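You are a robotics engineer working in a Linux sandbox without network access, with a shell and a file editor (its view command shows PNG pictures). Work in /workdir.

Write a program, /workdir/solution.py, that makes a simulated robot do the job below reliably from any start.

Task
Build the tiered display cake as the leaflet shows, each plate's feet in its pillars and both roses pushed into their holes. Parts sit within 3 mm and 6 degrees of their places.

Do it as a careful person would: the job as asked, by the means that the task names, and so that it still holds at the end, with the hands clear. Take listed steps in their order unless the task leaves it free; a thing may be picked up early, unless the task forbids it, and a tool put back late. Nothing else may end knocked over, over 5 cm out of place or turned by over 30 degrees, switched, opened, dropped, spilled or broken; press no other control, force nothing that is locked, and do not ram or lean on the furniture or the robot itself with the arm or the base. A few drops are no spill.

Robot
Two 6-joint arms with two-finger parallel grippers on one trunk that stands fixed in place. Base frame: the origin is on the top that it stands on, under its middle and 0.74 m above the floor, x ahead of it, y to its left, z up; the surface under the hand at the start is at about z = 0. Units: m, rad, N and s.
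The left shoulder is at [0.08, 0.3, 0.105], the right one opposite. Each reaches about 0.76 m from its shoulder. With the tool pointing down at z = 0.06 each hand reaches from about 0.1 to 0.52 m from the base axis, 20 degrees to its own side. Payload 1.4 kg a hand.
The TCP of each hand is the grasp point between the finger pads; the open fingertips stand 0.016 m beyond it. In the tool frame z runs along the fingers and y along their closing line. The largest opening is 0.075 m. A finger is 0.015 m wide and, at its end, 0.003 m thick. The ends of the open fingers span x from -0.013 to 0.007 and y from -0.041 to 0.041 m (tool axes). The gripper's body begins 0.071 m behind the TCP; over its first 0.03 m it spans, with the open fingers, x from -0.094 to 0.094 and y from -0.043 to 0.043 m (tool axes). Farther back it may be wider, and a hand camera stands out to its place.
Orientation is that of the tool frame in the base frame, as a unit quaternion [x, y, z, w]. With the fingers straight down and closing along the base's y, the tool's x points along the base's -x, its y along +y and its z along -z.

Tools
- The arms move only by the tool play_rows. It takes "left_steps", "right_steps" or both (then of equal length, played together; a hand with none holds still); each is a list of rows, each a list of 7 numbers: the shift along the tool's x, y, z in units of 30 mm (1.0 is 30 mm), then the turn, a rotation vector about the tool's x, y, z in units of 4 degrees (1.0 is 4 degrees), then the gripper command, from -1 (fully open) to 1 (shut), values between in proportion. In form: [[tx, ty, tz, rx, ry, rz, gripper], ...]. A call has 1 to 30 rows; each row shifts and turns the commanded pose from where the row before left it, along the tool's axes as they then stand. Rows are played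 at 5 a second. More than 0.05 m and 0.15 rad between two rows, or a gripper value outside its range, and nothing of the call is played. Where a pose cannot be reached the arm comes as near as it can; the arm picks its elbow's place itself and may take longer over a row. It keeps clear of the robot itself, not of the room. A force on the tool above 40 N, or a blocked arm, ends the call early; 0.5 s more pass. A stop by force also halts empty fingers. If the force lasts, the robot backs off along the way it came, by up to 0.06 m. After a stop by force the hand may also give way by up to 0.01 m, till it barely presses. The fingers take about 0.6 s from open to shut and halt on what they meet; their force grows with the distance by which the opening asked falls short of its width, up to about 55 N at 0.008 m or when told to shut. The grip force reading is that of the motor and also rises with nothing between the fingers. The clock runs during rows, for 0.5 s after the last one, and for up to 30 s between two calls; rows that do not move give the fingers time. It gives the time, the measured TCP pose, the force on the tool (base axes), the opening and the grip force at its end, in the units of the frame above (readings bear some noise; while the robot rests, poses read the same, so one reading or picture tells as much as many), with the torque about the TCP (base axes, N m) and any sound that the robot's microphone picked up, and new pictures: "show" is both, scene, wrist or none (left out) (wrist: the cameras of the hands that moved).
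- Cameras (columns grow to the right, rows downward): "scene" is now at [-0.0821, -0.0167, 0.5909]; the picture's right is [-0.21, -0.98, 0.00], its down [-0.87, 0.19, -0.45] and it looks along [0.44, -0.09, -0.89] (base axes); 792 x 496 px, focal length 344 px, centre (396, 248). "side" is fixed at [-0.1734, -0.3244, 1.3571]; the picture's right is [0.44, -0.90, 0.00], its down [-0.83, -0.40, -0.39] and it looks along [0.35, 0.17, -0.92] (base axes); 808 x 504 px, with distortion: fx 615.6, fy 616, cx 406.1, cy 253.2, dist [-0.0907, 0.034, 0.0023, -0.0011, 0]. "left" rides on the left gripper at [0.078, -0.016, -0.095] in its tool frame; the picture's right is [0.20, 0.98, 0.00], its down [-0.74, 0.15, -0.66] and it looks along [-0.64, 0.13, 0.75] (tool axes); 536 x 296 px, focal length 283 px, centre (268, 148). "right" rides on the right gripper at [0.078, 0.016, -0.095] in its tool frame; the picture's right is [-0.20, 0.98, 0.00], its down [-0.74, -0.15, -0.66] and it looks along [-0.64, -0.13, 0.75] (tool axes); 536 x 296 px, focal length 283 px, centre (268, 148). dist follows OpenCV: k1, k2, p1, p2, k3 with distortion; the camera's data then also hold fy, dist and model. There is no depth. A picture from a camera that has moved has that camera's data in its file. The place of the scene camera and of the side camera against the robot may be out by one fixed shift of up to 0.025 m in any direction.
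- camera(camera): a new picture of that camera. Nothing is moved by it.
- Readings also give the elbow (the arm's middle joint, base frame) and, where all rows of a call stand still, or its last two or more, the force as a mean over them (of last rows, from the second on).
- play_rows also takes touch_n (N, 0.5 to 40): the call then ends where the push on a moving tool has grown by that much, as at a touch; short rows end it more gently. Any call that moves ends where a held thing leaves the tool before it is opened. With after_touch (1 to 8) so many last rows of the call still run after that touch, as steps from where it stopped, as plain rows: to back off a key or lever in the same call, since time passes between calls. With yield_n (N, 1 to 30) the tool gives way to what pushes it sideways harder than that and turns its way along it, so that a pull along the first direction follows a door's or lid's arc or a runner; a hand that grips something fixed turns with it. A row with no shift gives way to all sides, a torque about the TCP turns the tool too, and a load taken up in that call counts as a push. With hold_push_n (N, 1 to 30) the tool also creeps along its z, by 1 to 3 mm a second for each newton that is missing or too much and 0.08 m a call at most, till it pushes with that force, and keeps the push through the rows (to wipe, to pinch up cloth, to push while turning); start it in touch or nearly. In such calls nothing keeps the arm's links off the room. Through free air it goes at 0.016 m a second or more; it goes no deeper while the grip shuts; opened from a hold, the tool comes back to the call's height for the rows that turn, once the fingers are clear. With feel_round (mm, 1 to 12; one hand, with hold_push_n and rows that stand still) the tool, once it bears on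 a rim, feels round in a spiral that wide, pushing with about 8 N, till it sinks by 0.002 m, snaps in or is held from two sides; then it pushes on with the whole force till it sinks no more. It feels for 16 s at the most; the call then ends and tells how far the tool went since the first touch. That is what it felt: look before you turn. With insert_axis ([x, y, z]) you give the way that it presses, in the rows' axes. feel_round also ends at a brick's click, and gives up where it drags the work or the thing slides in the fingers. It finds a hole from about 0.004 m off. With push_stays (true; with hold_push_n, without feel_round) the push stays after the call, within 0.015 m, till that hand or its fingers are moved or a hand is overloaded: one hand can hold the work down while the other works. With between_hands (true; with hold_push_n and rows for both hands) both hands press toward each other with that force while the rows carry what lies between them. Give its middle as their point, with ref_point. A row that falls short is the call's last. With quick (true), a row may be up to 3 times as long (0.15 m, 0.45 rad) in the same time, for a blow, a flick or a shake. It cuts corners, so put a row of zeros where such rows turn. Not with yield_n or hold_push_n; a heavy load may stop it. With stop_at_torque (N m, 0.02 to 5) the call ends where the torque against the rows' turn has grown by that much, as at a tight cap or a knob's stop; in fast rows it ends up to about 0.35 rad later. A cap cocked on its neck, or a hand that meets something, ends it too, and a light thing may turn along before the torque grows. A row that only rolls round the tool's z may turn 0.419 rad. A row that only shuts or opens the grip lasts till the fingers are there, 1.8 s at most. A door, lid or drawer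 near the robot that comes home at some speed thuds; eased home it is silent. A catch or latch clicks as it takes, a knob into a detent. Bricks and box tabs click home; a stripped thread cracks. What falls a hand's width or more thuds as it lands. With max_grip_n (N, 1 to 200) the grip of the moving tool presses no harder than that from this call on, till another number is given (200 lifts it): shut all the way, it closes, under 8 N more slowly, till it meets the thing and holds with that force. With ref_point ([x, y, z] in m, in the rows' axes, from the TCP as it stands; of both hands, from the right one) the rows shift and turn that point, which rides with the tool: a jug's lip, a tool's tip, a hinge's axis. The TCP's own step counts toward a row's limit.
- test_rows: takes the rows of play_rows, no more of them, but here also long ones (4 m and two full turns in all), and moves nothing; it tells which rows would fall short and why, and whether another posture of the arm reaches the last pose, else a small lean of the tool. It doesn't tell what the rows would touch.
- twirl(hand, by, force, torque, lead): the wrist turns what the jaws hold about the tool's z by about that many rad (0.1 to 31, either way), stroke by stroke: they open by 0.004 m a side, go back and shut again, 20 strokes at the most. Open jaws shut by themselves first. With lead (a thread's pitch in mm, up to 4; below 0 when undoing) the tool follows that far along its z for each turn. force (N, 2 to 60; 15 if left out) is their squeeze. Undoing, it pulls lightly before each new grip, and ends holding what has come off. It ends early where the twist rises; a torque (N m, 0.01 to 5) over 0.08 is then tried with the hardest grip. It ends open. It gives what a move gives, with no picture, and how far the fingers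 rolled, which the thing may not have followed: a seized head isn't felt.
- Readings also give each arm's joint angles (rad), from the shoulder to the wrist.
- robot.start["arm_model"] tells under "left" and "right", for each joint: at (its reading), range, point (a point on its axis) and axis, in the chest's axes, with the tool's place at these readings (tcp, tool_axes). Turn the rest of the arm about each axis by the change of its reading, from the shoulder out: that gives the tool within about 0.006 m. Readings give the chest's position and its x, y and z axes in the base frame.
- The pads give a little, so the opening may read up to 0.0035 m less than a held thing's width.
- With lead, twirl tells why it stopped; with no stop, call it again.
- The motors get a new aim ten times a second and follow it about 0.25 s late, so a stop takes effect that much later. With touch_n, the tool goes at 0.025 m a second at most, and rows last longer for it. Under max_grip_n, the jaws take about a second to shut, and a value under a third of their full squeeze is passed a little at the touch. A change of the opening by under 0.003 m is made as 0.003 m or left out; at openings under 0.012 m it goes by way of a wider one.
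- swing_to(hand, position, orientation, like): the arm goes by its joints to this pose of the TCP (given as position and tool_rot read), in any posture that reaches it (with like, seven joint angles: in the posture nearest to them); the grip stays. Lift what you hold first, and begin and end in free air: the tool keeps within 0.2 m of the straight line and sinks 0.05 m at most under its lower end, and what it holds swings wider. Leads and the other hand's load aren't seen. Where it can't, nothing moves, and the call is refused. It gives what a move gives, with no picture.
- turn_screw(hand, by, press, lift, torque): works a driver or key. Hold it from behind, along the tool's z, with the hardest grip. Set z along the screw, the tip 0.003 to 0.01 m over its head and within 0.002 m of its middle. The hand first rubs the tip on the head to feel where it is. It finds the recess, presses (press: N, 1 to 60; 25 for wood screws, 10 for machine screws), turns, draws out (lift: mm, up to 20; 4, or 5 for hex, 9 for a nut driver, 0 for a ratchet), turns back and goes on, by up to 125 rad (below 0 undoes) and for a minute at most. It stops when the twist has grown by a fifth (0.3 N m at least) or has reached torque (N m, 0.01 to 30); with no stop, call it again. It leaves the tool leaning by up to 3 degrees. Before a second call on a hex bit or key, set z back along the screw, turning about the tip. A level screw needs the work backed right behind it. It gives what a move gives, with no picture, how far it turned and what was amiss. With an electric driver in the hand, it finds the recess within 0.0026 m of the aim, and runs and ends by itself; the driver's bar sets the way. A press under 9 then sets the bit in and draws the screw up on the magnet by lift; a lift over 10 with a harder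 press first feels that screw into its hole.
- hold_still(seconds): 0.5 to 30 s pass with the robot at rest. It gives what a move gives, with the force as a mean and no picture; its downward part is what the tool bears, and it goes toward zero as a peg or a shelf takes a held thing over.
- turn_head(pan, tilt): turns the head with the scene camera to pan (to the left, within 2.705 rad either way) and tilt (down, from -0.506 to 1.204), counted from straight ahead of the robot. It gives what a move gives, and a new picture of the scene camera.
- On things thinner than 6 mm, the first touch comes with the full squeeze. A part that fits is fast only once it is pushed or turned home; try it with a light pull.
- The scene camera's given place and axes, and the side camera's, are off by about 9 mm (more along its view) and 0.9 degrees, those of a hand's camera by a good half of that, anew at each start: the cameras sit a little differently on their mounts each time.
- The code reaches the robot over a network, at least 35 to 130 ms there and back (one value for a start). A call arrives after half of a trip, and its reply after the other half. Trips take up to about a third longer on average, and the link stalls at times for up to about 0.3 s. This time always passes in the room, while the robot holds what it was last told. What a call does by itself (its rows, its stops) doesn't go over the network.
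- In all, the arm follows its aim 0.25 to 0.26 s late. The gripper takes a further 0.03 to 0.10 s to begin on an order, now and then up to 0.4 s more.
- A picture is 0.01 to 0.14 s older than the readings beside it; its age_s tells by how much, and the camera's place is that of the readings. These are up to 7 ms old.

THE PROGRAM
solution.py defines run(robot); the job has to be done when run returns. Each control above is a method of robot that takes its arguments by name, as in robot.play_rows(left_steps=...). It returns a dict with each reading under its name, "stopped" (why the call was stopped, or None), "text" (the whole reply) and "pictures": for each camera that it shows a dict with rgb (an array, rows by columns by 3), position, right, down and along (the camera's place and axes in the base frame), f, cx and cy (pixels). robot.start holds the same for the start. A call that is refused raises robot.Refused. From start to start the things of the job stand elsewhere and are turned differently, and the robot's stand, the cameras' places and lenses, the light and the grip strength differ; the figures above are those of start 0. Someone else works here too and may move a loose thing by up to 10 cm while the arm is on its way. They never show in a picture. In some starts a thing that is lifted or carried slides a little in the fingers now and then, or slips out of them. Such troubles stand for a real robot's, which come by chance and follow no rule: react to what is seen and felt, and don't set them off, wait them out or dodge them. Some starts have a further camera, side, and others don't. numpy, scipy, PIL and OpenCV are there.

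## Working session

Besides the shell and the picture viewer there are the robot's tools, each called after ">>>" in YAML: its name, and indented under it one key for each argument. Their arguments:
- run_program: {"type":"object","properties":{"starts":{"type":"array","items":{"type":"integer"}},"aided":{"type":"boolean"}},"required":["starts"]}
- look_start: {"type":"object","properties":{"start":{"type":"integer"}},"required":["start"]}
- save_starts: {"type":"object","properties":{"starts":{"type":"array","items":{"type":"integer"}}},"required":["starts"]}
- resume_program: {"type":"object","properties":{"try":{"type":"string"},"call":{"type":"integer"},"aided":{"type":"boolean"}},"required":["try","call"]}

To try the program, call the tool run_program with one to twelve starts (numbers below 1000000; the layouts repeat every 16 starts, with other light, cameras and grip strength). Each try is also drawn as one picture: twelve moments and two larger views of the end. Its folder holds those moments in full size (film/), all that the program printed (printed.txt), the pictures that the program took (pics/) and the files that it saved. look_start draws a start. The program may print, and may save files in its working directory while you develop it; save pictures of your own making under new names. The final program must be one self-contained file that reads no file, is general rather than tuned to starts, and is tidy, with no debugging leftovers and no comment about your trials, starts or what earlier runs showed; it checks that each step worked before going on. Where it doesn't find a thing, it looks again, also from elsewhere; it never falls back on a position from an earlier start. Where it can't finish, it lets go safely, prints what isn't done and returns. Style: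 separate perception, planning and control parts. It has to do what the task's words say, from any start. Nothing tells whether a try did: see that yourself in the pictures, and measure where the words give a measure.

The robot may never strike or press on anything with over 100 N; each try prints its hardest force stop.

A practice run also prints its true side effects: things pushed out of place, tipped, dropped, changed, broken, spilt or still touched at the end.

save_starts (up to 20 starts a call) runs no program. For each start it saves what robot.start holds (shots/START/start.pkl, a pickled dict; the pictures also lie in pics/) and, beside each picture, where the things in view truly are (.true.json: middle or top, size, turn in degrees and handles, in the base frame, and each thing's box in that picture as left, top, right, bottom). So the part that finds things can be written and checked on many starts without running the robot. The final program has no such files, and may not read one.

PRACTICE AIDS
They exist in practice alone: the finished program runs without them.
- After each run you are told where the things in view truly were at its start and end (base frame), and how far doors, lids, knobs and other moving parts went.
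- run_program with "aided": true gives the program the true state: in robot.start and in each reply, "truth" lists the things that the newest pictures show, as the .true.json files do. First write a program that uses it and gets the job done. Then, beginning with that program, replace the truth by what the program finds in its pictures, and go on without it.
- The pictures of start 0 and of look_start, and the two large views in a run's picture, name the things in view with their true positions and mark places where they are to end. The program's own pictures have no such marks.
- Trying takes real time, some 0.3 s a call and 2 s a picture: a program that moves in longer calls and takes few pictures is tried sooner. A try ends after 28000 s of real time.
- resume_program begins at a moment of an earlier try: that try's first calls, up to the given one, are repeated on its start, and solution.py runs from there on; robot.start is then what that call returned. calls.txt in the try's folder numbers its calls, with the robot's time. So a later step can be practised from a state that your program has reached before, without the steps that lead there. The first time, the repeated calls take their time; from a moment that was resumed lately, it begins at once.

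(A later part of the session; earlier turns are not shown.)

```bash
cd /workdir && cat src/i_scene.py
```

```text
# ======================================================================================
# The job
# ======================================================================================

class Bench:
    """Keeps track of what is where, by taking the cameras to where they see it."""

    SCAN = np.c_[tuple(grid([0.42, 0.17], [0.42, 0.2, -0.02, -0.24, -0.46], [0.0]))]

    def __init__(self, rig):
        self.rig = rig
        self.calibration = Calibration([arm.model for arm in rig.arms], [arm.read_pose for arm in rig.arms])
        self.tiers, self.furniture = {}, {}
        self.loose, self.seated = [], []
        self.floor, self.head = 0.135, None
        self.unrest, self.random, self.futile = 0, np.random.default_rng(0), []

    @property
    def fixtures(self):
        return list(self.tiers.values()) + list(self.furniture.values()) + self.seated

    @property
    def things(self):
        return self.fixtures + self.loose

    def besides(self, *ignored):
        return [thing for thing in self.things if thing not in ignored]

    def forget(self, part):
        self.loose = [other for other in self.loose if other is not part]
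        self.tiers.pop(part.shape, None)

    def remember(self, part, instead_of=None):
        self.forget(instead_of or part)
        if part.shape in TIER_NAMES:
            self.tiers[part.shape] = part
        else:
            self.loose.append(part)
        return part

    def build_in(self, part):
        if part.shape not in TIER_NAMES:
            self.forget(part)
            self.seated.append(part)

    # ---- Getting about ----

    def space(self, arm):
        other = self.rig.other(arm)
        return Space(arm.model, self.things, bulk_of(other.model, other.q, other.width, other.load),
                     arm.width, arm.load, self.floor)

    def go(self, arm, q):
        """Takes an arm to a posture. The other arm makes way if it has to and can."""
        other, pace = self.rig.other(arm), 0.012 if arm.weight else 0.03
        if other.load or not self.space(arm).crowded(q):
            with suppress(Blocked):
                return arm.travel(self.space(arm), q, pace)
        try:
            self.park(arm if other.load else other)
            return arm.travel(self.space(arm), q, pace)
        except Blocked:
            arm.model.shunned.append(q)
            raise

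    def park(self, arm):
        if effort(arm.q, parked(arm.model)) > 0.05:
            arm.travel(self.space(arm), parked(arm.model))

    def look(self, arm=None):
        return self.rig.look(arm) if arm else self.rig.look().placed(self.head)

    def lookouts(self, arm, target, ranges, elevations, sights, dislike, others):
        """Postures from which an arm's camera sees a target, each with its cost and the share of sights hidden."""
        other = self.rig.other(arm)
        beside = other.model, other.q if other.load else parked(other.model), other.width
        space = Space(arm.model, self.things,
                      bulk_of(*beside, other.load, (0, 0.035) if other.load else (0,)), floor=self.floor)
        postures, cameras = viewpoints(space, target, ranges, elevations, asides=(-22, 0, 22))
        outward = cameras[:, :3, 3] - target
        cost = (0.3 * effort(postures, arm.q) + 4 * norm(outward)
                + dislike(unit(outward)) + 0.3 * stretch(arm.model, postures)
                + 8 * (1 + (unit(outward) * cameras[:, :3, 2]).sum(1)))
        cost += self.unrest * unit(outward) @ unit(self.random.normal(size=3))
        cost += sum(3 * ramp(norm(cameras[:, :3, 3] - eye), 0.15, 0.03)
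                    for spot, eye in self.futile if norm(spot - target) < 0.04)
        for n in np.argsort(cost)[:150]:
            bodies = Bulk([(arm.model, postures[n], WIDEST), beside])
            hidden = 1 - View(arm.first_picture, cameras[n], bodies).shows(sights, others).mean()
            if hidden < 0.7:
                yield cost[n] + 4 * hidden, arm, postures[n]
            if not hidden:
                break

    def watch(self, target, ranges, elevations, sights=None, dislike=lambda outward: 0, ignored=()):
        """Takes a picture of a target with an empty hand, from the handiest place that has a clear sight of it."""
        sights, arms = target[None] if sights is None else sights, [arm for arm in self.rig.arms if not arm.load]
        for places in ((ranges, elevations), ((0.2, 0.26, 0.33, 0.4), (8, 20, 35, 50, 65))):
            choices = [choice for arm in arms
                       for choice in self.lookouts(arm, target, *places, sights, dislike, self.besides(*ignored))]
            if choices:
                _, arm, q = min(choices, key=lambda choice: choice[0])
                self.go(arm, q)
                arm.open()
                return self.look(arm)
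        raise Blocked("no camera can get a sight of the place")

    def look_down(self, spot, ranges, ignored=None):
        sights = spot + ring(np.repeat([0, 0.025], [3, 6]), 0, np.arange(9))
        return self.watch(spot, ranges, (45, 58, 70), sights, lambda outward: -4 * outward[:, 2],
                          ignored or self.things)

    # ---- Getting to know the place ----

    def explore(self):
        """Finds the large things and calibrates both arms by them; begins anew if that goes wrong."""
        for arm in self.rig.arms:
            arm.anchor()
        for self.unrest, pan in enumerate((0.0, 0.0, 0.5, -0.5)):
            self.calibration.reset()
            try:
                if self.unrest:
                    for arm in self.rig.arms:
                        self.park(arm)
                    self.rig.turn_head(pan)
                self.overview()
                self.calibration.mark(self.tiers[BOTTOM])
                self.park(self.rig.left)
                for arm in self.rig.arms:
                    self.park(self.rig.other(arm))
                    self.survey(arm, BOTTOM, 10, (0.2, 0.26, 0.32))
                self.find_tiers()
                note("calibrated", list(self.tiers.values()))  #D
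                for arm in self.rig.arms:
                    self.park(arm)
                self.overview(self.tiers[BOTTOM])
                self.floor = 0.075
                return
            except self.rig.mishaps as setback:
                print(f"looking round: {setback}")
                note("SETBACK", setback, '' if isinstance(setback, Setback) else traceback.format_exc())  #D
        raise Setback("the tiers could not be found")

    def overview(self, cake=None):
        """Finds the bottom tier, the leaflet and the rack from the head, and the head's true pose by that tier."""
        view = self.rig.look()
        seen = find_fixture(BOTTOM, view, QUARTER, unsure=0.012)
        if not seen or seen.score < 0.5:
            raise Setback("the bottom tier is not in sight")
        cake = cake or self.remember(replace(seen, frame=levelled(seen.frame, 0.0)))
        view.frame = self.head = cake.frame @ inverse(nearest_turn(seen.frame, cake.frame)) @ view.frame
        for shape, yaws, lean in ((LEAFLET, range(-30, 31, 6), LEAFLET_LEAN), (RACK, range(-90, 90, 10), 0)):
            found = find_fixture(shape, view, np.array(yaws) * DEG, lean=lean, others=[cake])
            if found and found.score > 0.4:
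                self.furniture[shape] = found
        if RACK in self.furniture:
            self.furniture[BRACKETS[RACK]] = Thing(BRACKETS[RACK], self.furniture[RACK].frame)
        note("overview", seen, [t for t in self.furniture.values() if t.score])  #D

    def survey(self, arm, shape, count, ranges):
        """Calibrates an arm by pictures of a tier from many sides."""
        calibration, views, misfits = self.calibration, [], []
        postures, _ = viewpoints(self.space(arm), self.tiers[shape].at(UP * shape.top),
                                 ranges, (25, 40, 55, 70, 85), 0.04)
        for q in varied(postures[arm.model.slack(postures) > 0.15], count, arm.q):
            with suppress(Blocked):
                self.go(arm, q)
            views.append(self.look(arm))
            others = self.besides(self.tiers[shape])
            reach = 0.06 if len(calibration.sightings[arm.model]) < 3 else 0.02
            guess = slide(self.tiers[shape], views[-1], reach, others)
            seen = fit(guess, views[-1:], near(guess.frame, 0.02, 0.06), others, (12, 8, 5, 3, 2))
            if seen.score > 0.55:
                calibration.add(arm.model, arm.read_pose, arm.lag, views[-1], seen)
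                tips = find_fingertips(views, arm.model, arm.width) if len(views) > 4 else None
                if tips is not None:
                    calibration.tips[arm.model] = views[-1], arm.width, tips
                misfits.append(calibration.solve())
                self.tiers.update(calibration.marks)
            note("cal", arm.hand, guess.score, seen.score, misfits[-1:], view=views[-1], things=[seen])  #D
        if len(misfits) < count // 2 or misfits[-1] > 2.5:
            raise Setback(f"the {arm.hand} camera's pictures of the {TIER_NAMES[shape]} do not agree")

    def find_tiers(self):
        """Looks for the two tiers on their stands: beside the bottom tier first, then all over the table."""
        self.tiers = {BOTTOM: self.tiers[BOTTOM]}
        self.furniture = {shape: thing for shape, thing in self.furniture.items() if shape in (RACK, LEAFLET)}
        for spot in [self.tiers[BOTTOM].centre + [0.06, -0.25, 0.03], *self.SCAN[::-1]]:
            missing = [shape for shape in STANDS if shape not in self.tiers]
            view = missing and self.look_down(spot, (0.3, 0.34))
            for shape in missing:
                yaws = QUARTER if shape is MIDDLE else [0.0]
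                tier = find_fixture(shape, view, yaws, STAND_HEIGHT, others=self.fixtures)
                note("tier", tier, view=view, things=[tier])  #D
                if tier and tier.score > 0.5:
                    self.calibration.mark(self.remember(replace(tier, frame=levelled(tier.frame, STAND_HEIGHT))))
        if len(self.tiers) < 3:
            raise Setback("a tier is not in sight")
        for shape in STANDS:
            self.survey(self.rig.arms[int(self.tiers[shape].centre[1] < 0)], shape, 3, (0.19, 0.24))
        for shape in STANDS:
            self.furniture[STANDS[shape]] = Thing(STANDS[shape], self.tiers[shape].frame)
            self.furniture[BRACKETS[shape]] = Thing(BRACKETS[shape], shift(self.tiers[shape].centre * [1, 1, 0]))

    # ---- Finding parts ----

    def take_stock(self, view, farthest, clues=CLUES):
        """Replaces what is known of the loose parts by what a view shows of them."""
        found = find_parts(view, self.fixtures, farthest, clues)
        note("stock", found, view=view, things=found, others=self.fixtures)  #D

        def outdated(part):
            in_sight = Outline(part, view, self.fixtures).share > 0.9 and norm(part.centre - view.eye) < farthest - 0.05
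            return in_sight and (clues == CLUES_ON_CAKE[part.shape] or not self.on_a_tier(part)) or any(
                norm(part.centre - new.centre) < 0.02 and (new.shape is ROSE) == (part.shape is ROSE) for new in found)
        self.loose = [part for part in self.loose if not outdated(part)] + found
        return found

    def on_a_tier(self, part):
        return any(norm(tier.local(part.centre)[:2]) < tier.shape.radius + 0.01 for tier in self.tiers.values())

    def search(self, names, clues_on_cake=CLUES):
        """Looks over the table and the tiers, with the head and then with the hands, until these parts are known."""
        def all_known():
            return not Counter(names) - Counter(part.name for part in self.loose)

        for arm in self.rig.arms:
            self.park(arm)
        self.take_stock(self.look(), 1.0)
        places = [(tier.at(UP * tier.shape.top), (0.22, 0.26), clues_on_cake) for tier in self.tiers.values()]
        for spot, ranges, clues in [(spot, (0.3, 0.34, 0.4), CLUES) for spot in self.SCAN] + places:
            if all_known():
                break
            with suppress(Blocked):
                view = self.look_down(spot, ranges)
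                self.take_stock(view, 0.5, clues)
                if not all_known():
                    self.futile.append((spot, view.eye))

    def locate(self, name, passed_over=0):
        """A loose part of this name, freshly seen from above and from the side, and those views."""
        def room_round(part):
            return self.on_a_tier(part) + min(other.shape.distance(other.local(part.centre))
                                              for other in self.besides(part))

        known = sorted((part for part in self.loose if part.name == name), key=room_round, reverse=True)
        if not known:
            raise Setback("it is nowhere in sight")
        part = known[passed_over % len(known)]
        for _ in range(3):
            above, spot = self.look_down(part.centre, (0.21, 0.25, 0.3), self.loose), part.centre
            self.forget(part)
            clues = CLUES_ON_CAKE[part.shape] if self.on_a_tier(part) else CLUES
            found = [part for part in self.take_stock(above, norm(above.eye - spot) + 0.13, clues) if part.name == name]
            part = min(found, key=lambda part: norm(part.centre - spot), default=part)
            if found and norm(part.centre - spot) < 0.02:
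                break
            self.futile.append((spot, above.eye))
        if not found:
            raise Setback("it is not where it was")
        aside = self.watch(part.centre, (0.16, 0.2, 0.25), (30, 42, 55), part.at(part.shape.spheres[0]),
                           lambda outward: outward @ (3 * unit(above.eye - part.centre) + [0.7, 0, 0]), [part])
        views, pixel = [above.doubted(), aside.doubted()], above.project(part.centre)
        seen = best([explain_patch(views, pixel, [part.shape], self.besides(part),
                                   levels_under(above, pixel, self.fixtures)),
                     fit(part, views, resting_belief(part), self.besides(part))])
        note("located", part, seen, true_near(seen.centre), view=views, things=[seen], others=self.besides(part))  #D
        if seen.score < 0.35 or (seen.scores < 0.22).any():
            self.futile.append((part.centre, views[np.argmin(seen.scores)].eye))
            raise Setback("two pictures of it do not agree")
        return self.remember(replace(seen, name=name), part), views

    def locate_tier(self, rough):
        """A tier that is not yet built in, freshly seen, and the view of it."""
        view, others = self.look_down(rough.centre, (0.22, 0.26, 0.3)), self.besides(self.tiers.get(rough.shape))
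        guess = slide(rough, view, 0.02, others)
        seen = fit(guess, [view], near(guess.frame, [0.01, 0.01, 0.3 * MM], [0.002, 0.002, 0.1]),
                   others, (10, 6, 4, 2.5, 2))
        if seen.score < 0.5:
            found = [find_fixture(rough.shape, view, QUARTER, height, others=others, unsure=0.03)
                     for height in np.arange(0.007, 0.22, 0.035)]
            seen = best([seen] + [tier for tier in found if tier])
        note("tier located", seen, true_near(seen.centre), view=view, things=[seen], others=others)  #D
        if seen.score < 0.5:
            raise Setback("it is not where it was")
        self.remember(seen)
        self.take_stock(view, 0.4)
        return seen, [view]

    def follow_cake(self):
        """Looks whether the bottom tier was shifted or turned, and if so moves all that is built on it along."""
        cake, rough = self.tiers[BOTTOM], find_fixture(BOTTOM, self.look(), [0.0])
        stack = [cake] + [thing for thing in self.besides(cake) if norm(cake.local(thing.centre)[:2]) < 0.09]
        rough = rough if rough and rough.score > 0.45 else cake
        view = self.look_down(rough.at(UP * BOTTOM.top), (0.27, 0.31))
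        seen = fit(slide(rough, view, 0.01), [view], near(rough.frame, [0.01, 0.01, 1 * MM], 0.3 * DEG))
        motion = stack_motion(stack, seen.centre, view)
        change = gap(cake.frame, motion @ cake.frame)
        note("follow", rough, seen, change * ([1e3] * 3 + [57.3] * 3), view=view, things=[t.moved(motion) for t in stack])  #D
        if seen.score > 0.4 and (norm(change[:3]) > 3 * MM or norm(change[3:]) > 2 * DEG):
            for thing in stack:
                thing.frame = motion @ thing.frame

    def anchored(self, view, tier):
        """The view with its camera's pose corrected by what it shows of a tier that is in place, or None."""
        others = self.besides(tier) + [arm.held for arm in self.rig.arms if arm.load]
        seen = fit(tier, [view], near(tier.frame, 1.5 * MM, 0.4 * DEG), others)
        note("anchor", seen.score, gap(tier.frame, seen.frame) * ([1e3] * 3 + [57.3] * 3))  #D
        return view.placed(tier.frame @ inverse(seen.frame) @ view.frame, 0.3 * MM) if seen.score > 0.4 else None
```

```bash
cd /workdir && cat src/f_space.py src/g_plan.py
```

```text
# ======================================================================================
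# Planning
# ======================================================================================

WIDEST = 0.075
POLE = [Thing(drum(50, 0, 75), shift([0.0, 0.0, 0.0])), Thing(drum(30, 0, 600), shift([-0.02, 0.0, 0.0])),
        Thing(drum(70, 0, 600), shift([-0.085, 0.0, 0.0])), Thing(drum(110, 500, 700), shift([-0.06, 0.0, 0.0]))]
ARM_FEET = [Thing(Board((100, 220, 80), VAGUE), shift([0.05, y, 0.0])) for y in (0.3, -0.3)]


class Space:
    """All that one arm, with a given opening and load, has to keep clear of."""

    # The gap wanted at close work by the base, upper arm, forearm, wrist, hand, fingers and load.
    WANTED = MM * np.array([1, 22, 22, 20, 12, 5, 5])
    FARTHEST = 0.68

    def __init__(self, model, things, other_arm, width=WIDEST, load=None, floor=0.0):
        self.model, self.things, self.other_arm = model, list(things) + POLE + ARM_FEET, other_arm
        self.width, self.load, self.floor = width, load, floor
        self.radii, self.group = model.radii, model.group
        if load:
            self.radii = np.r_[self.radii, load.shape.spheres[1]]
            self.group = np.r_[self.group, np.full(len(load.shape.spheres[1]), 6)]

    def spheres(self, q):
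        centres = self.model.spheres(q, self.width)
        if not self.load:
            return centres
        return np.concatenate([centres, apply(self.model.tool(q), self.load.at(self.load.shape.spheres[0]))], -2)

    def gaps(self, q):
        """For each posture, the gap between each sphere of the arm and what is nearest to it."""
        centres = self.spheres(np.atleast_2d(q))
        gaps = np.minimum(centres[..., 2] + 3.5 * MM * (self.group == 5), self.FARTHEST - centres[..., 0])
        for thing in self.things:
            close = ((centres - thing.centre) ** 2).sum(-1) < (thing.shape.reach + self.radii + 0.03) ** 2
            close &= self.group > (thing in ARM_FEET)
            if close.any():
                gaps[close] = np.minimum(gaps[close], thing.shape.distance(thing.local(centres[close])))
        own = self.group < 2
        for which, others, radii in [(self.group > 2, centres[:, own], self.radii[own]),
                                     *([(self.group > 0, *self.other_arm)] if self.other_arm else [])]:
            gaps[:, which] = np.minimum(gaps[:, which], (distances(centres[:, which], others) - radii).min(-1))
        # The robot keeps a wide and uncertain berth round the arms' feet, so gaps to those count for less.
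        feet = np.min([foot.shape.distance(foot.local(centres)) for foot in ARM_FEET], 0) - self.radii
        feet = np.where((self.group > 1) & (self.group < 6), np.maximum(feet - 14 * MM, 0.25 * feet), 1.0)
        return np.where(self.group > 0, np.minimum(gaps - self.radii, feet), 1.0)

    def crowded(self, q):
        """Whether the other arm would be in the way of work in this posture."""
        return (distances(self.spheres(q), self.other_arm[0]) - self.other_arm[1] - self.radii[:, None]).min() < 0.06

    def room(self, q, wanted=None):
        """For each posture, the tightest gap as a share of the gap wanted; below 0 if out of reach."""
        q = np.atleast_2d(q)
        wanted = self.WANTED[self.group] if wanted is None else wanted
        room = np.full(len(q), -9.0)
        usable = np.flatnonzero(self.model.slack(q) > 0.03)
        for first in range(0, len(usable), 200):
            some = usable[first:first + 200]
            room[some] = (self.gaps(q[some]) / wanted).min(1)
        return room

    def route(self, start, goal, margin=0.022):
        """Corners of a way through joint space that stays clear and above the floor, or None (RRT-connect).

        Near its ends the way may be as tight as they are.
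        """
        ends = np.array([start, goal])
        end_gaps, end_centres = self.gaps(ends), self.spheres(ends)
        least_slack = min(self.model.slack(ends).min() - 0.02, 0.02)

        def free(a, b):
            q = np.linspace(a, b, 2 + int(np.abs(b - a).max() / 0.035))
            centres = self.spheres(q)
            gone = norm(centres - end_centres[:, None])
            lowest = np.minimum((end_centres[:, None, :, 2] - 3 * MM + 0.15 * gone).min(0), self.floor + self.radii)
            return ((centres[..., 2] >= lowest)[:, self.group > 2].all() and self.model.slack(q).min() > least_slack
                    and (self.gaps(q) >= np.minimum((end_gaps[:, None] - 2 * MM + 0.1 * gone).min(0), margin)).all())

        if free(start, goal):
            return [goal]
        random, trees = np.random.default_rng(len(self.model.shunned)), [[[start]], [[goal]]]
        for attempt in range(1500):
            grown, other = trees[attempt % 2], trees[1 - attempt % 2]
            target = np.clip(start + random.random() * (goal - start) + random.normal(0, 0.3 + attempt / 500, 6),
                             self.model.LOW + [0.1, 0.1, 0.6, 0.1, 0.1, 0.1], self.model.HIGH - 0.1)
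            branch = min(grown, key=lambda way: norm(way[-1] - target))
            corner = branch[-1] + (target - branch[-1]) * min(1.0, random.uniform(0.1, 0.7) / norm(target - branch[-1]))
            if not free(branch[-1], corner):
                continue
            grown.append(branch + [corner])
            rest = min(other, key=lambda way: norm(way[-1] - corner))
            if free(corner, rest[-1]):
                way = (grown[-1] + rest[::-1])[::1 if attempt % 2 == 0 else -1]
                corners, at = [], 0
                while at < len(way) - 1:
                    at = next(n for n in range(len(way) - 1, at, -1) if n == at + 1 or free(way[at], way[n]))
                    corners.append(way[at])
                return corners
        return None


def parked(model):
    """The posture in which an arm waits while the other one works."""
    return model.solve(pose(turn(2, 0.3 * model.side) @ turn(1, 135 * DEG), [0.28, 0.39 * model.side, 0.27]))


def bulk_of(model, q, width=WIDEST, load=None, drops=(0.0,)):
    """Centres and radii of the spheres that the other arm has to keep out of, also as this one sinks by the drops."""
    space = Space(model, [], None, width, load)
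    radii = space.radii + MM * np.array([6, 12, 12, 12, 12, 0, 0])[space.group]
    return np.concatenate([space.spheres(q) - drop * UP for drop in drops]), np.tile(radii, len(drops))


def distances(a, b):
    """Distances between all points of a and all points of b."""
    squares = (a ** 2).sum(-1)[..., None] + (b ** 2).sum(-1)[..., None, :] - 2 * a @ np.swapaxes(b, -1, -2)
    return np.sqrt(np.maximum(squares, 0))


def effort(q, start):
    return norm((q - start) * [1, 1, 1, 0.6, 0.6, 0.4])


def viewpoints(space, target, ranges, elevations, margin=0.025, asides=(0,)):
    """Postures in which the hand's camera has the target ahead of the fingers, and its poses there."""
    azimuth, elevation, distance, roll, aside = grid(np.arange(0, 360, 20) * DEG, np.array(elevations) * DEG, ranges,
                                                     np.arange(0, 360, 30) * DEG, np.array(asides) * DEG)
    outward = ring(np.cos(elevation), np.sin(elevation), azimuth)
    cameras = (axis_frame(-outward, target + distance[:, None] * outward)
               @ pose(turn(2, roll) @ turn(1, aside) @ turn(0, -9 * DEG)))
    q = space.model.solve(cameras @ inverse(space.model.mount))
    good = (space.room(q, margin) > 1) & (space.model.slack(q) > 0.08)
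    good[good] = (space.spheres(q[good])[..., 2] - space.radii)[:, space.group > 2].min(1) > space.floor
    return q[good], cameras[good]


def varied(postures, count, start):
    """Some postures that differ as much as they can, in an order that keeps the ways short."""
    chosen = list(postures[np.argsort(effort(postures, start))[:1]])
    while len(chosen) < min(count, len(postures)):
        chosen.append(postures[np.argmax(effort(postures[:, None], np.array(chosen)).min(1))])
    while chosen:
        start = chosen.pop(int(np.argmin(effort(np.array(chosen), start))))
        yield start


@dataclass(frozen=True, eq=False)
class Hold:
    """A way to hold a part, at any azimuth round its axis."""
    tool: np.ndarray    # the tool's pose in the part's frame
    back: np.ndarray    # the way by which the open hand leaves, in tool axes
    dislike: float = 0.0
    can_seat: bool = True


def grip_width(shape):
    return 4 * MM if shape in STANDS else 2 * shape.radius


def held_width(load):
    """The opening of the fingers round a load."""
    return load.shape.top - load.shape.bottom if end_to_end(load) else grip_width(load.shape)


def axis_holds(height, pad, leans, dislike=0.0, can_seat=True):
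    """Holds across a small part's axis. At lean 0 the fingers point down along it."""
    return [Hold(pose(turn(1, np.pi - lean * DEG), UP * height) @ shift(-MM * np.array(pad)),
                 -0.035 * UP, dislike, can_seat)
            for lean in leans]


def rim_holds(shape):
    """Holds on a plate's rim, with the fingers as far in as the cake allows."""
    holds = []
    for bearing, flip, pitch in zip(*grid(DEG * np.array([-60, -45, -30, 0, 30, 60, 75, 90]), [1, -1], [0, 3 * DEG])):
        inward = np.array([np.sin(bearing), 0, np.cos(bearing)])
        centres = np.arange(0.03, 0.1, 0.2 * MM)[:, None] * inward
        clear = ((distances(centres[:, ::2], ArmModel.FINGER[:, :2]) - ArmModel.FINGER[:, 2]).min(1)
                 > shape.profile[3, 0] + 2 * MM)
        plate = pose(turn(0, -flip * pitch)) @ pose(turn(0, -flip * np.pi / 2), centres[clear][0]) @ shift(-2 * MM * UP)
        holds.append(Hold(inverse(plate), -0.028 * inward, 20 * pitch + 1.5 * (-0.6 < bearing < 1.1)))
    return holds


def holds_for(shape):
    if shape in STANDS:
        return rim_holds(shape)
    leans = np.arange(-170, 181, 10)
    if shape is ROSE:
        return axis_holds(12 * MM, (-1, 0, 4), leans) + axis_holds(12 * MM, (0, 0, 9), leans, 0.7)
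    depth, across = 17.5 - shape.radius / MM, leans[np.abs(np.sin(leans * DEG)) > 0.7]
    return (axis_holds(shape.top - 5 * MM, (0, 0, max(7, depth)), leans)
            + axis_holds((shape.top - 4 * MM) / 2, (-2, 0, depth), across, 0.5)
            + axis_holds(2 * MM, (-1, 0, depth), across, 1.5, can_seat=False)
            + [Hold(pose(turn(0, side * np.pi / 2), shape.middle) @ shift(-MM * np.array([aside, 0, depth])),
                    -0.035 * UP, 2 + abs(aside) / 4, can_seat=False) for side in (1, -1) for aside in (-4, 0, 4)])


@dataclass
class Move:
    """A planned pose of a hand, reached along a straight line from a posture a little way off."""
    cost: float
    hand: str
    tool: np.ndarray
    away: np.ndarray
    opening: float = WIDEST
    offer: np.ndarray = None    # in a handover, the pose of the hand that gives

    def before(self, share=1.0):
        return shift(share * self.away) @ self.tool


def cheapest(moves):
    return min((move for move in moves if move and move.cost < 1e3), key=lambda move: move.cost, default=None)


def cramp(room):
    """A cost for having only this share of the gap that is wanted."""
    return np.where(room > -0.2, 4 * (1 - np.minimum(room, 1)) ** 2 + 10 * ramp(room, 0.3, -0.2), np.inf)


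def stretch(model, q):
    slack = model.slack(q)
    return np.where(slack > 0.04, 2 * ramp(slack, 0.2, 0.04) + 4 * ramp(slack, 0.08, 0.04), np.inf)


def touchiness(model, q):
    """A cost for postures in which a slight turn of the tool takes the wrist to its limits."""
    return 3 * ramp(model.slack(q) * np.cos(np.nan_to_num(q[..., 4])), 0.12, 0.03)


def strain(space, tools, away, shares=(0.0, 0.25, 0.5, 1.0)):
    """A cost for working at each tool pose and on the line away from it: 0 if roomy, infinite if impossible."""
    q = np.array([space.model.solve(shift(share * away) @ tools) for share in shares])
    cost = stretch(space.model, q).max(0)
    room = np.ones(cost.shape)
    for postures in q:
        hopeful = np.isfinite(cost + cramp(room))
        room[hopeful] = np.minimum(room[hopeful], space.room(postures[hopeful]))
    return cost + cramp(room)


STIFFNESS = np.array([80.0, 80.0, 80.0, 10.0, 10.0, 10.0])


def yielding(model, q, point, force):
    """How far the soft joints give way when the tool exerts a force at a point."""
    return model.torques(q, point, force) / STIFFNESS


def other_hand(hand):
    return HANDS[1 - HANDS.index(hand)]


class Delivery:
    """Works out how a part gets to its seat: which hand takes it how, and whether it changes hands."""

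    HANDOVER = 4.0

    def __init__(self, shape, seat, space_for):
        """space_for(hand, width, load, ignored) gives what a hand has to keep clear of."""
        self.shape, self.seat, self.space_for = shape, seat, space_for
        self.is_tier, self.width, self.holds = shape in STANDS, grip_width(shape), holds_for(shape)
        self.symmetries = pose(turn(2, np.arange(0, 360, 90 if self.is_tier else 10) * DEG))
        azimuths = pose(turn(2, np.arange(0, 360, 2 if self.is_tier else 10) * DEG))
        self.grasps = np.array([azimuths @ hold.tool for hold in self.holds])
        self.backs = np.array([[hold.back] * len(azimuths) for hold in self.holds])
        self.dislikes = np.array([[hold.dislike] for hold in self.holds])
        self.direct = {}
        for hand in HANDS:
            cost = self.seating_costs(hand, seat @ self.grasps)
            cost[[not hold.can_seat for hold in self.holds]] = np.inf
            self.direct[hand] = np.tile(cost.reshape(len(cost), len(self.symmetries), -1).min(1), len(self.symmetries))

    def seating_costs(self, hand, tools):
        space = self.space_for(hand, released_width(Thing(self.shape, np.eye(4))))
        across = ramp(space.model.side * tools[..., 1, 2], -0.5, 0.6) * (0 if self.is_tier else 1.5)
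        cost = strain(space, tools, 0.035 * UP) + across
        if self.is_tier:
            outward = unit((tools[..., :3, 3] - self.seat[:3, 3]) * [1, 1, 0])
            cost = np.maximum(cost, strain(space, tools, 0.032 * outward, (1.0,)))
        if self.shape is ROSE:
            q = np.nan_to_num(space.model.solve(tools))
            pushing = yielding(space.model, q, self.seat[:3, 3], -20 * UP)
            cost += 10 * norm(pushing) + 3 * ramp(space.model.slack(q + pushing), 0.05, -0.05)
        return cost

    def prospects(self, hand, surcharge=0.0):
        """For each grasp by a hand, what the rest of the way to the seat would cost."""
        passed_on = min(self.direct[other_hand(hand)].min(), self.HANDOVER + self.direct[hand].min())
        return self.dislikes + np.minimum(self.direct[hand], passed_on + self.HANDOVER + surcharge)

    def seating(self, hand, load):
        """The best way round to bring the part, held as it is, down into its seat."""
        tools = self.seat @ self.symmetries @ inverse(load.frame)
        cost = self.seating_costs(hand, tools)
        return cheapest([Move(cost.min(), hand, tools[cost.argmin()], 0.035 * UP)])

    def onward(self, hand, load):
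        """The next move for a part in a hand: into the seat, or over to the other hand."""
        direct = self.seating(hand, load)
        if direct and direct.cost < self.HANDOVER + 2 + self.direct[other_hand(hand)].min():
            return direct
        return cheapest([direct, self.handover(hand, load)])

    def picking(self, part):
        """The best grasp on the part where it lies, with the rest of its way in mind."""
        frame = part.frame if self.is_tier else axis_frame(part.axis, part.frame[:3, 3])
        tools, options = frame @ self.grasps, []
        fingers, askew = tools[..., :3, 2], np.abs(tools[..., 2, 1])
        if self.is_tier:
            back, slant = (tools[..., :3, :3] @ self.backs[..., None])[..., 0], np.zeros(askew.shape)
            manners = [(22 * MM, back, 0.0), (14 * MM, back, 1.0)]
        else:
            slant = np.where((fingers[..., 2] < -0.2) & (askew < 0.36), 5 * askew + 1 + fingers[..., 2], np.inf)
            upward = 0.04 * unit(UP - fingers)
            manners = [(16 * MM, upward, 0.0), (7 * MM, upward, 1.5), (11 * MM, -0.04 * fingers, 1.0),
                       (11 * MM, upward * UP, 1.0)]
        widths = np.array([held_width(Thing(self.shape, inverse(hold.tool))) for hold in self.holds])
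        for hand in HANDS:
            for spare, away, penalty in manners:
                cost, openings = slant + penalty, np.minimum(widths + spare, WIDEST)
                for opening in set(openings):
                    sound = np.isfinite(slant) & (openings == opening)[:, None]
                    cost[sound] += strain(self.space_for(hand, opening, ignored=[part]), tools[sound], away[sound])
                total = cost + self.prospects(hand)
                options += [(total[h, a],
                             Move(cost[h, a] + self.holds[h].dislike, hand, tools[h, a], away[h, a], openings[h]))
                            for h, a in enumerate(total.argmin(1))]
        chosen = None
        for hoped, move in sorted(options, key=lambda option: option[0])[:12]:
            if hoped > (chosen.cost - 1 if chosen else 1e3):
                break
            onward = self.onward(move.hand, Thing(self.shape, inverse(move.tool) @ frame))
            if onward:
                chosen = cheapest([chosen, replace(move, cost=move.cost + onward.cost)])
        return chosen

    def second_grasps(self, giver, taker, load, opening, count=40):
        """The grasps that best leave room for the hand that already holds the part, and their costs."""
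        hand_parts = giver.group > 3
        radii, wanted = giver.radii[hand_parts], np.where(giver.group[hand_parts] == 5, 2.5 * MM, 10 * MM)

        def spheres(model, width):
            return np.concatenate([model.links[-1][:, :3], model.finger_centres(width)])

        tools = (load.frame @ self.grasps).reshape(-1, 4, 4)
        cost = self.prospects(HANDS[taker.side < 0], 3.0).ravel() + 3 * ramp(tools[:, 2, 2], -0.3, 0.5)
        hopeful = np.argsort(cost + np.random.default_rng(0).random(len(cost)))[:2500]
        tools, backs, room = tools[hopeful], self.backs.reshape(-1, 3)[hopeful], np.ones(len(hopeful))
        held = held_width(load)
        for given, taken, share in ((held, opening, 0.4), (held, opening, 0),
                                    (held, self.width, 0), (released_width(load), self.width, 0)):
            apart = distances(apply(tools @ shift(share * backs), spheres(taker, taken)), spheres(giver, given))
            room = np.minimum(room, ((apart - radii - radii[:, None]) / (wanted + wanted[:, None])).min((1, 2)))
        cost = self.HANDOVER + cost[hopeful] + cramp(2 * room - 1)
        best_ones = np.argsort(cost + np.random.default_rng(1).random(len(cost)))[:count]
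        return tools[best_ones], backs[best_ones], cost[best_ones]

    def handover(self, hand, load):
        """Where a hand best offers the part, and how the other hand takes it there."""
        opening = self.width + (22 if self.is_tier else 14) * MM
        giving, taking = self.space_for(hand, held_width(load), load), self.space_for(other_hand(hand), opening)
        grasps, backs, grasp_costs = self.second_grasps(giving.model, taking.model, load, opening)
        random, count = np.random.default_rng(0), 12000
        places = random.uniform([0.17, -0.3, 0.1], [0.45, 0.2, 0.33], (count, 3))
        turns = (turn(2, random.uniform(-np.pi, np.pi, count))
                 if self.is_tier else Rotation.random(count, random).as_matrix())
        offers = pose(turns, places) @ inverse(load.frame)
        over_cake = ramp(norm((places - self.seat[:3, 3])[:, :2]), 0.17 + self.shape.radius, 0.1)
        cost = stretch(giving.model, giving.model.solve(offers)) + 5 * (places[:, 2] - 0.1) + 1.5 * over_cake
        offers, cost = offers[np.isfinite(cost)], cost[np.isfinite(cost)]
        cost = cost[:, None] + grasp_costs + stretch(taking.model, taking.model.solve(offers[:, None] @ grasps))
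        o, g = np.unravel_index(np.argsort(cost, axis=None)[:min(600, np.isfinite(cost).sum())], cost.shape)
        offers, tools, cost = offers[o], offers[o] @ grasps[g], cost[o, g]
        away = (tools[:, :3, :3] @ backs[g, :, None])[..., 0]
        cost += touchiness(taking.model, taking.model.solve(tools)) * self.is_tier
        cost += (strain(taking, tools, away, (0, 1.3))
                 + strain(giving, offers, offers[:, :3, :3] @ leaving(load), (0, 1.3)))
        moves = []
        for n in np.argsort(cost)[:min(30, np.isfinite(cost).sum())]:
            a, b = (space.model.spheres(space.model.solve(tool[n]), opening)
                    for space, tool in ((giving, offers), (taking, tools)))
            radii, arm_parts = giving.model.radii, giving.model.group < 4
            apart = (distances(a, b) - radii - radii[:, None])[arm_parts | arm_parts[:, None]].min()
            moves.append(Move(cost[n] + cramp(apart / 0.02 - 0.7), other_hand(hand),
                              tools[n], away[n], opening, offers[n]))
        return cheapest(moves)


def setting_down(space, hand):
    """The best way to lay the small part that a hand holds on a free piece of the table."""
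    spots = area_spots(0.06)
    room = np.min([thing.shape.distance(thing.local(spots + 0.01 * UP)) for thing in space.things], 0)
    remote = 5 * norm(spots - [0.25, 0, 0]) + 10 * ramp(room, 0.075, 0.04)
    spots = spots[np.argsort(remote)[:8]]
    resting = np.array(list(resting_poses(space.load.shape, np.zeros(3), (30, 54, 90, 130))))
    spun = resting[::2, None] @ pose(turn(2, np.arange(0, 360, 30) * DEG)) @ inverse(space.load.frame)
    tools = (shift(spots)[:, None] @ spun[spun[..., 2, 2] < -0.2]).reshape(-1, 4, 4)
    steepness = np.abs((tools @ space.load.frame)[:, 2, 2])
    cost = (strain(Space(space.model, space.things, None, space.width + 10 * MM), tools, 0.04 * UP)
            + tools[:, 2, 2] + 3 * steepness)
    return cheapest([Move(cost.min(), hand, tools[cost.argmin()], 0.04 * UP)])


def seated_pose(part, seat):
    """The pose in the seat that takes the least turning of the part."""
    if part.shape in STANDS:
        return nearest_turn(seat, part.frame)
    tilt = np.arccos(np.clip(part.axis @ seat[:3, 2], -1, 1))
    return pose(rot(tilt * unit(np.cross(part.axis, seat[:3, 2]))) @ part.frame[:3, :3], seat[:3, 3])


def as_planned(planned, part):
    change = gap(planned.frame, part.frame)
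    return norm(change[:3]) < 6 * MM and norm(change[3:]) < 7 * DEG


def inspections(part):
    """Two pictures that tell a part's pose: target, ranges, elevations, points to see, worth of a low camera."""
    shape = part.shape
    if shape in STANDS:
        return [(part.at(-0.01 * UP), (0.2, 0.24, 0.28), (25, 35, 45), part.at(ring(shape.radius, 0, np.arange(6))), 0),
                (part.at(-0.02 * UP), (0.15, 0.18, 0.22, 0.26),
                 (-5, 0, 5, 10, 17, 25), part.at(shape.feet - 7 * MM * UP), 6)]
    if shape is ROSE:
        sights = part.at(np.r_[[shape.bottom * UP] * 3, ring(11 * MM, 0, np.arange(6))])
        return [(part.at(-6 * MM * UP), (0.15, 0.18, 0.22, 0.27), (0, 6, 12, 22, 35), sights, 6 * part.axis[2])] * 2
    sights = part.at(ring(shape.radius, np.linspace(shape.bottom - 0.01, shape.top, 12), 2.4 * np.arange(12)))
    return [(part.at(-6 * MM * UP), (0.15, 0.18, 0.22, 0.27), (12, 22, 35), sights, 0)] * 2


def view_dislike(part, keep_low, earlier):
    """A cost for each direction from a part to a camera. Best is a view across its axis that is unlike
    the earlier ones and has the room's clutter and glare behind it."""
    def dislike(outward):
        alike = sum((outward @ unit(view.eye - part.centre)) ** 2 for view in earlier)
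        end_on = (outward @ part.axis) ** 2 * (part.shape not in STANDS)
        return keep_low * outward[:, 2] + 3 * alike + 3 * end_on + 2 * ramp(outward[:, 0], -0.4, 0.6)
    return dislike


def released_width(load):
    return min(held_width(load) + (26 if load.shape in STANDS else 8) * MM, WIDEST)


def leaving(load):
    """The way, in tool axes, by which an opened hand gets clear of what it held."""
    return -0.028 * unit(load.frame[:3, 3] * [1, 0, 1]) if load.shape in STANDS else -0.035 * UP
```

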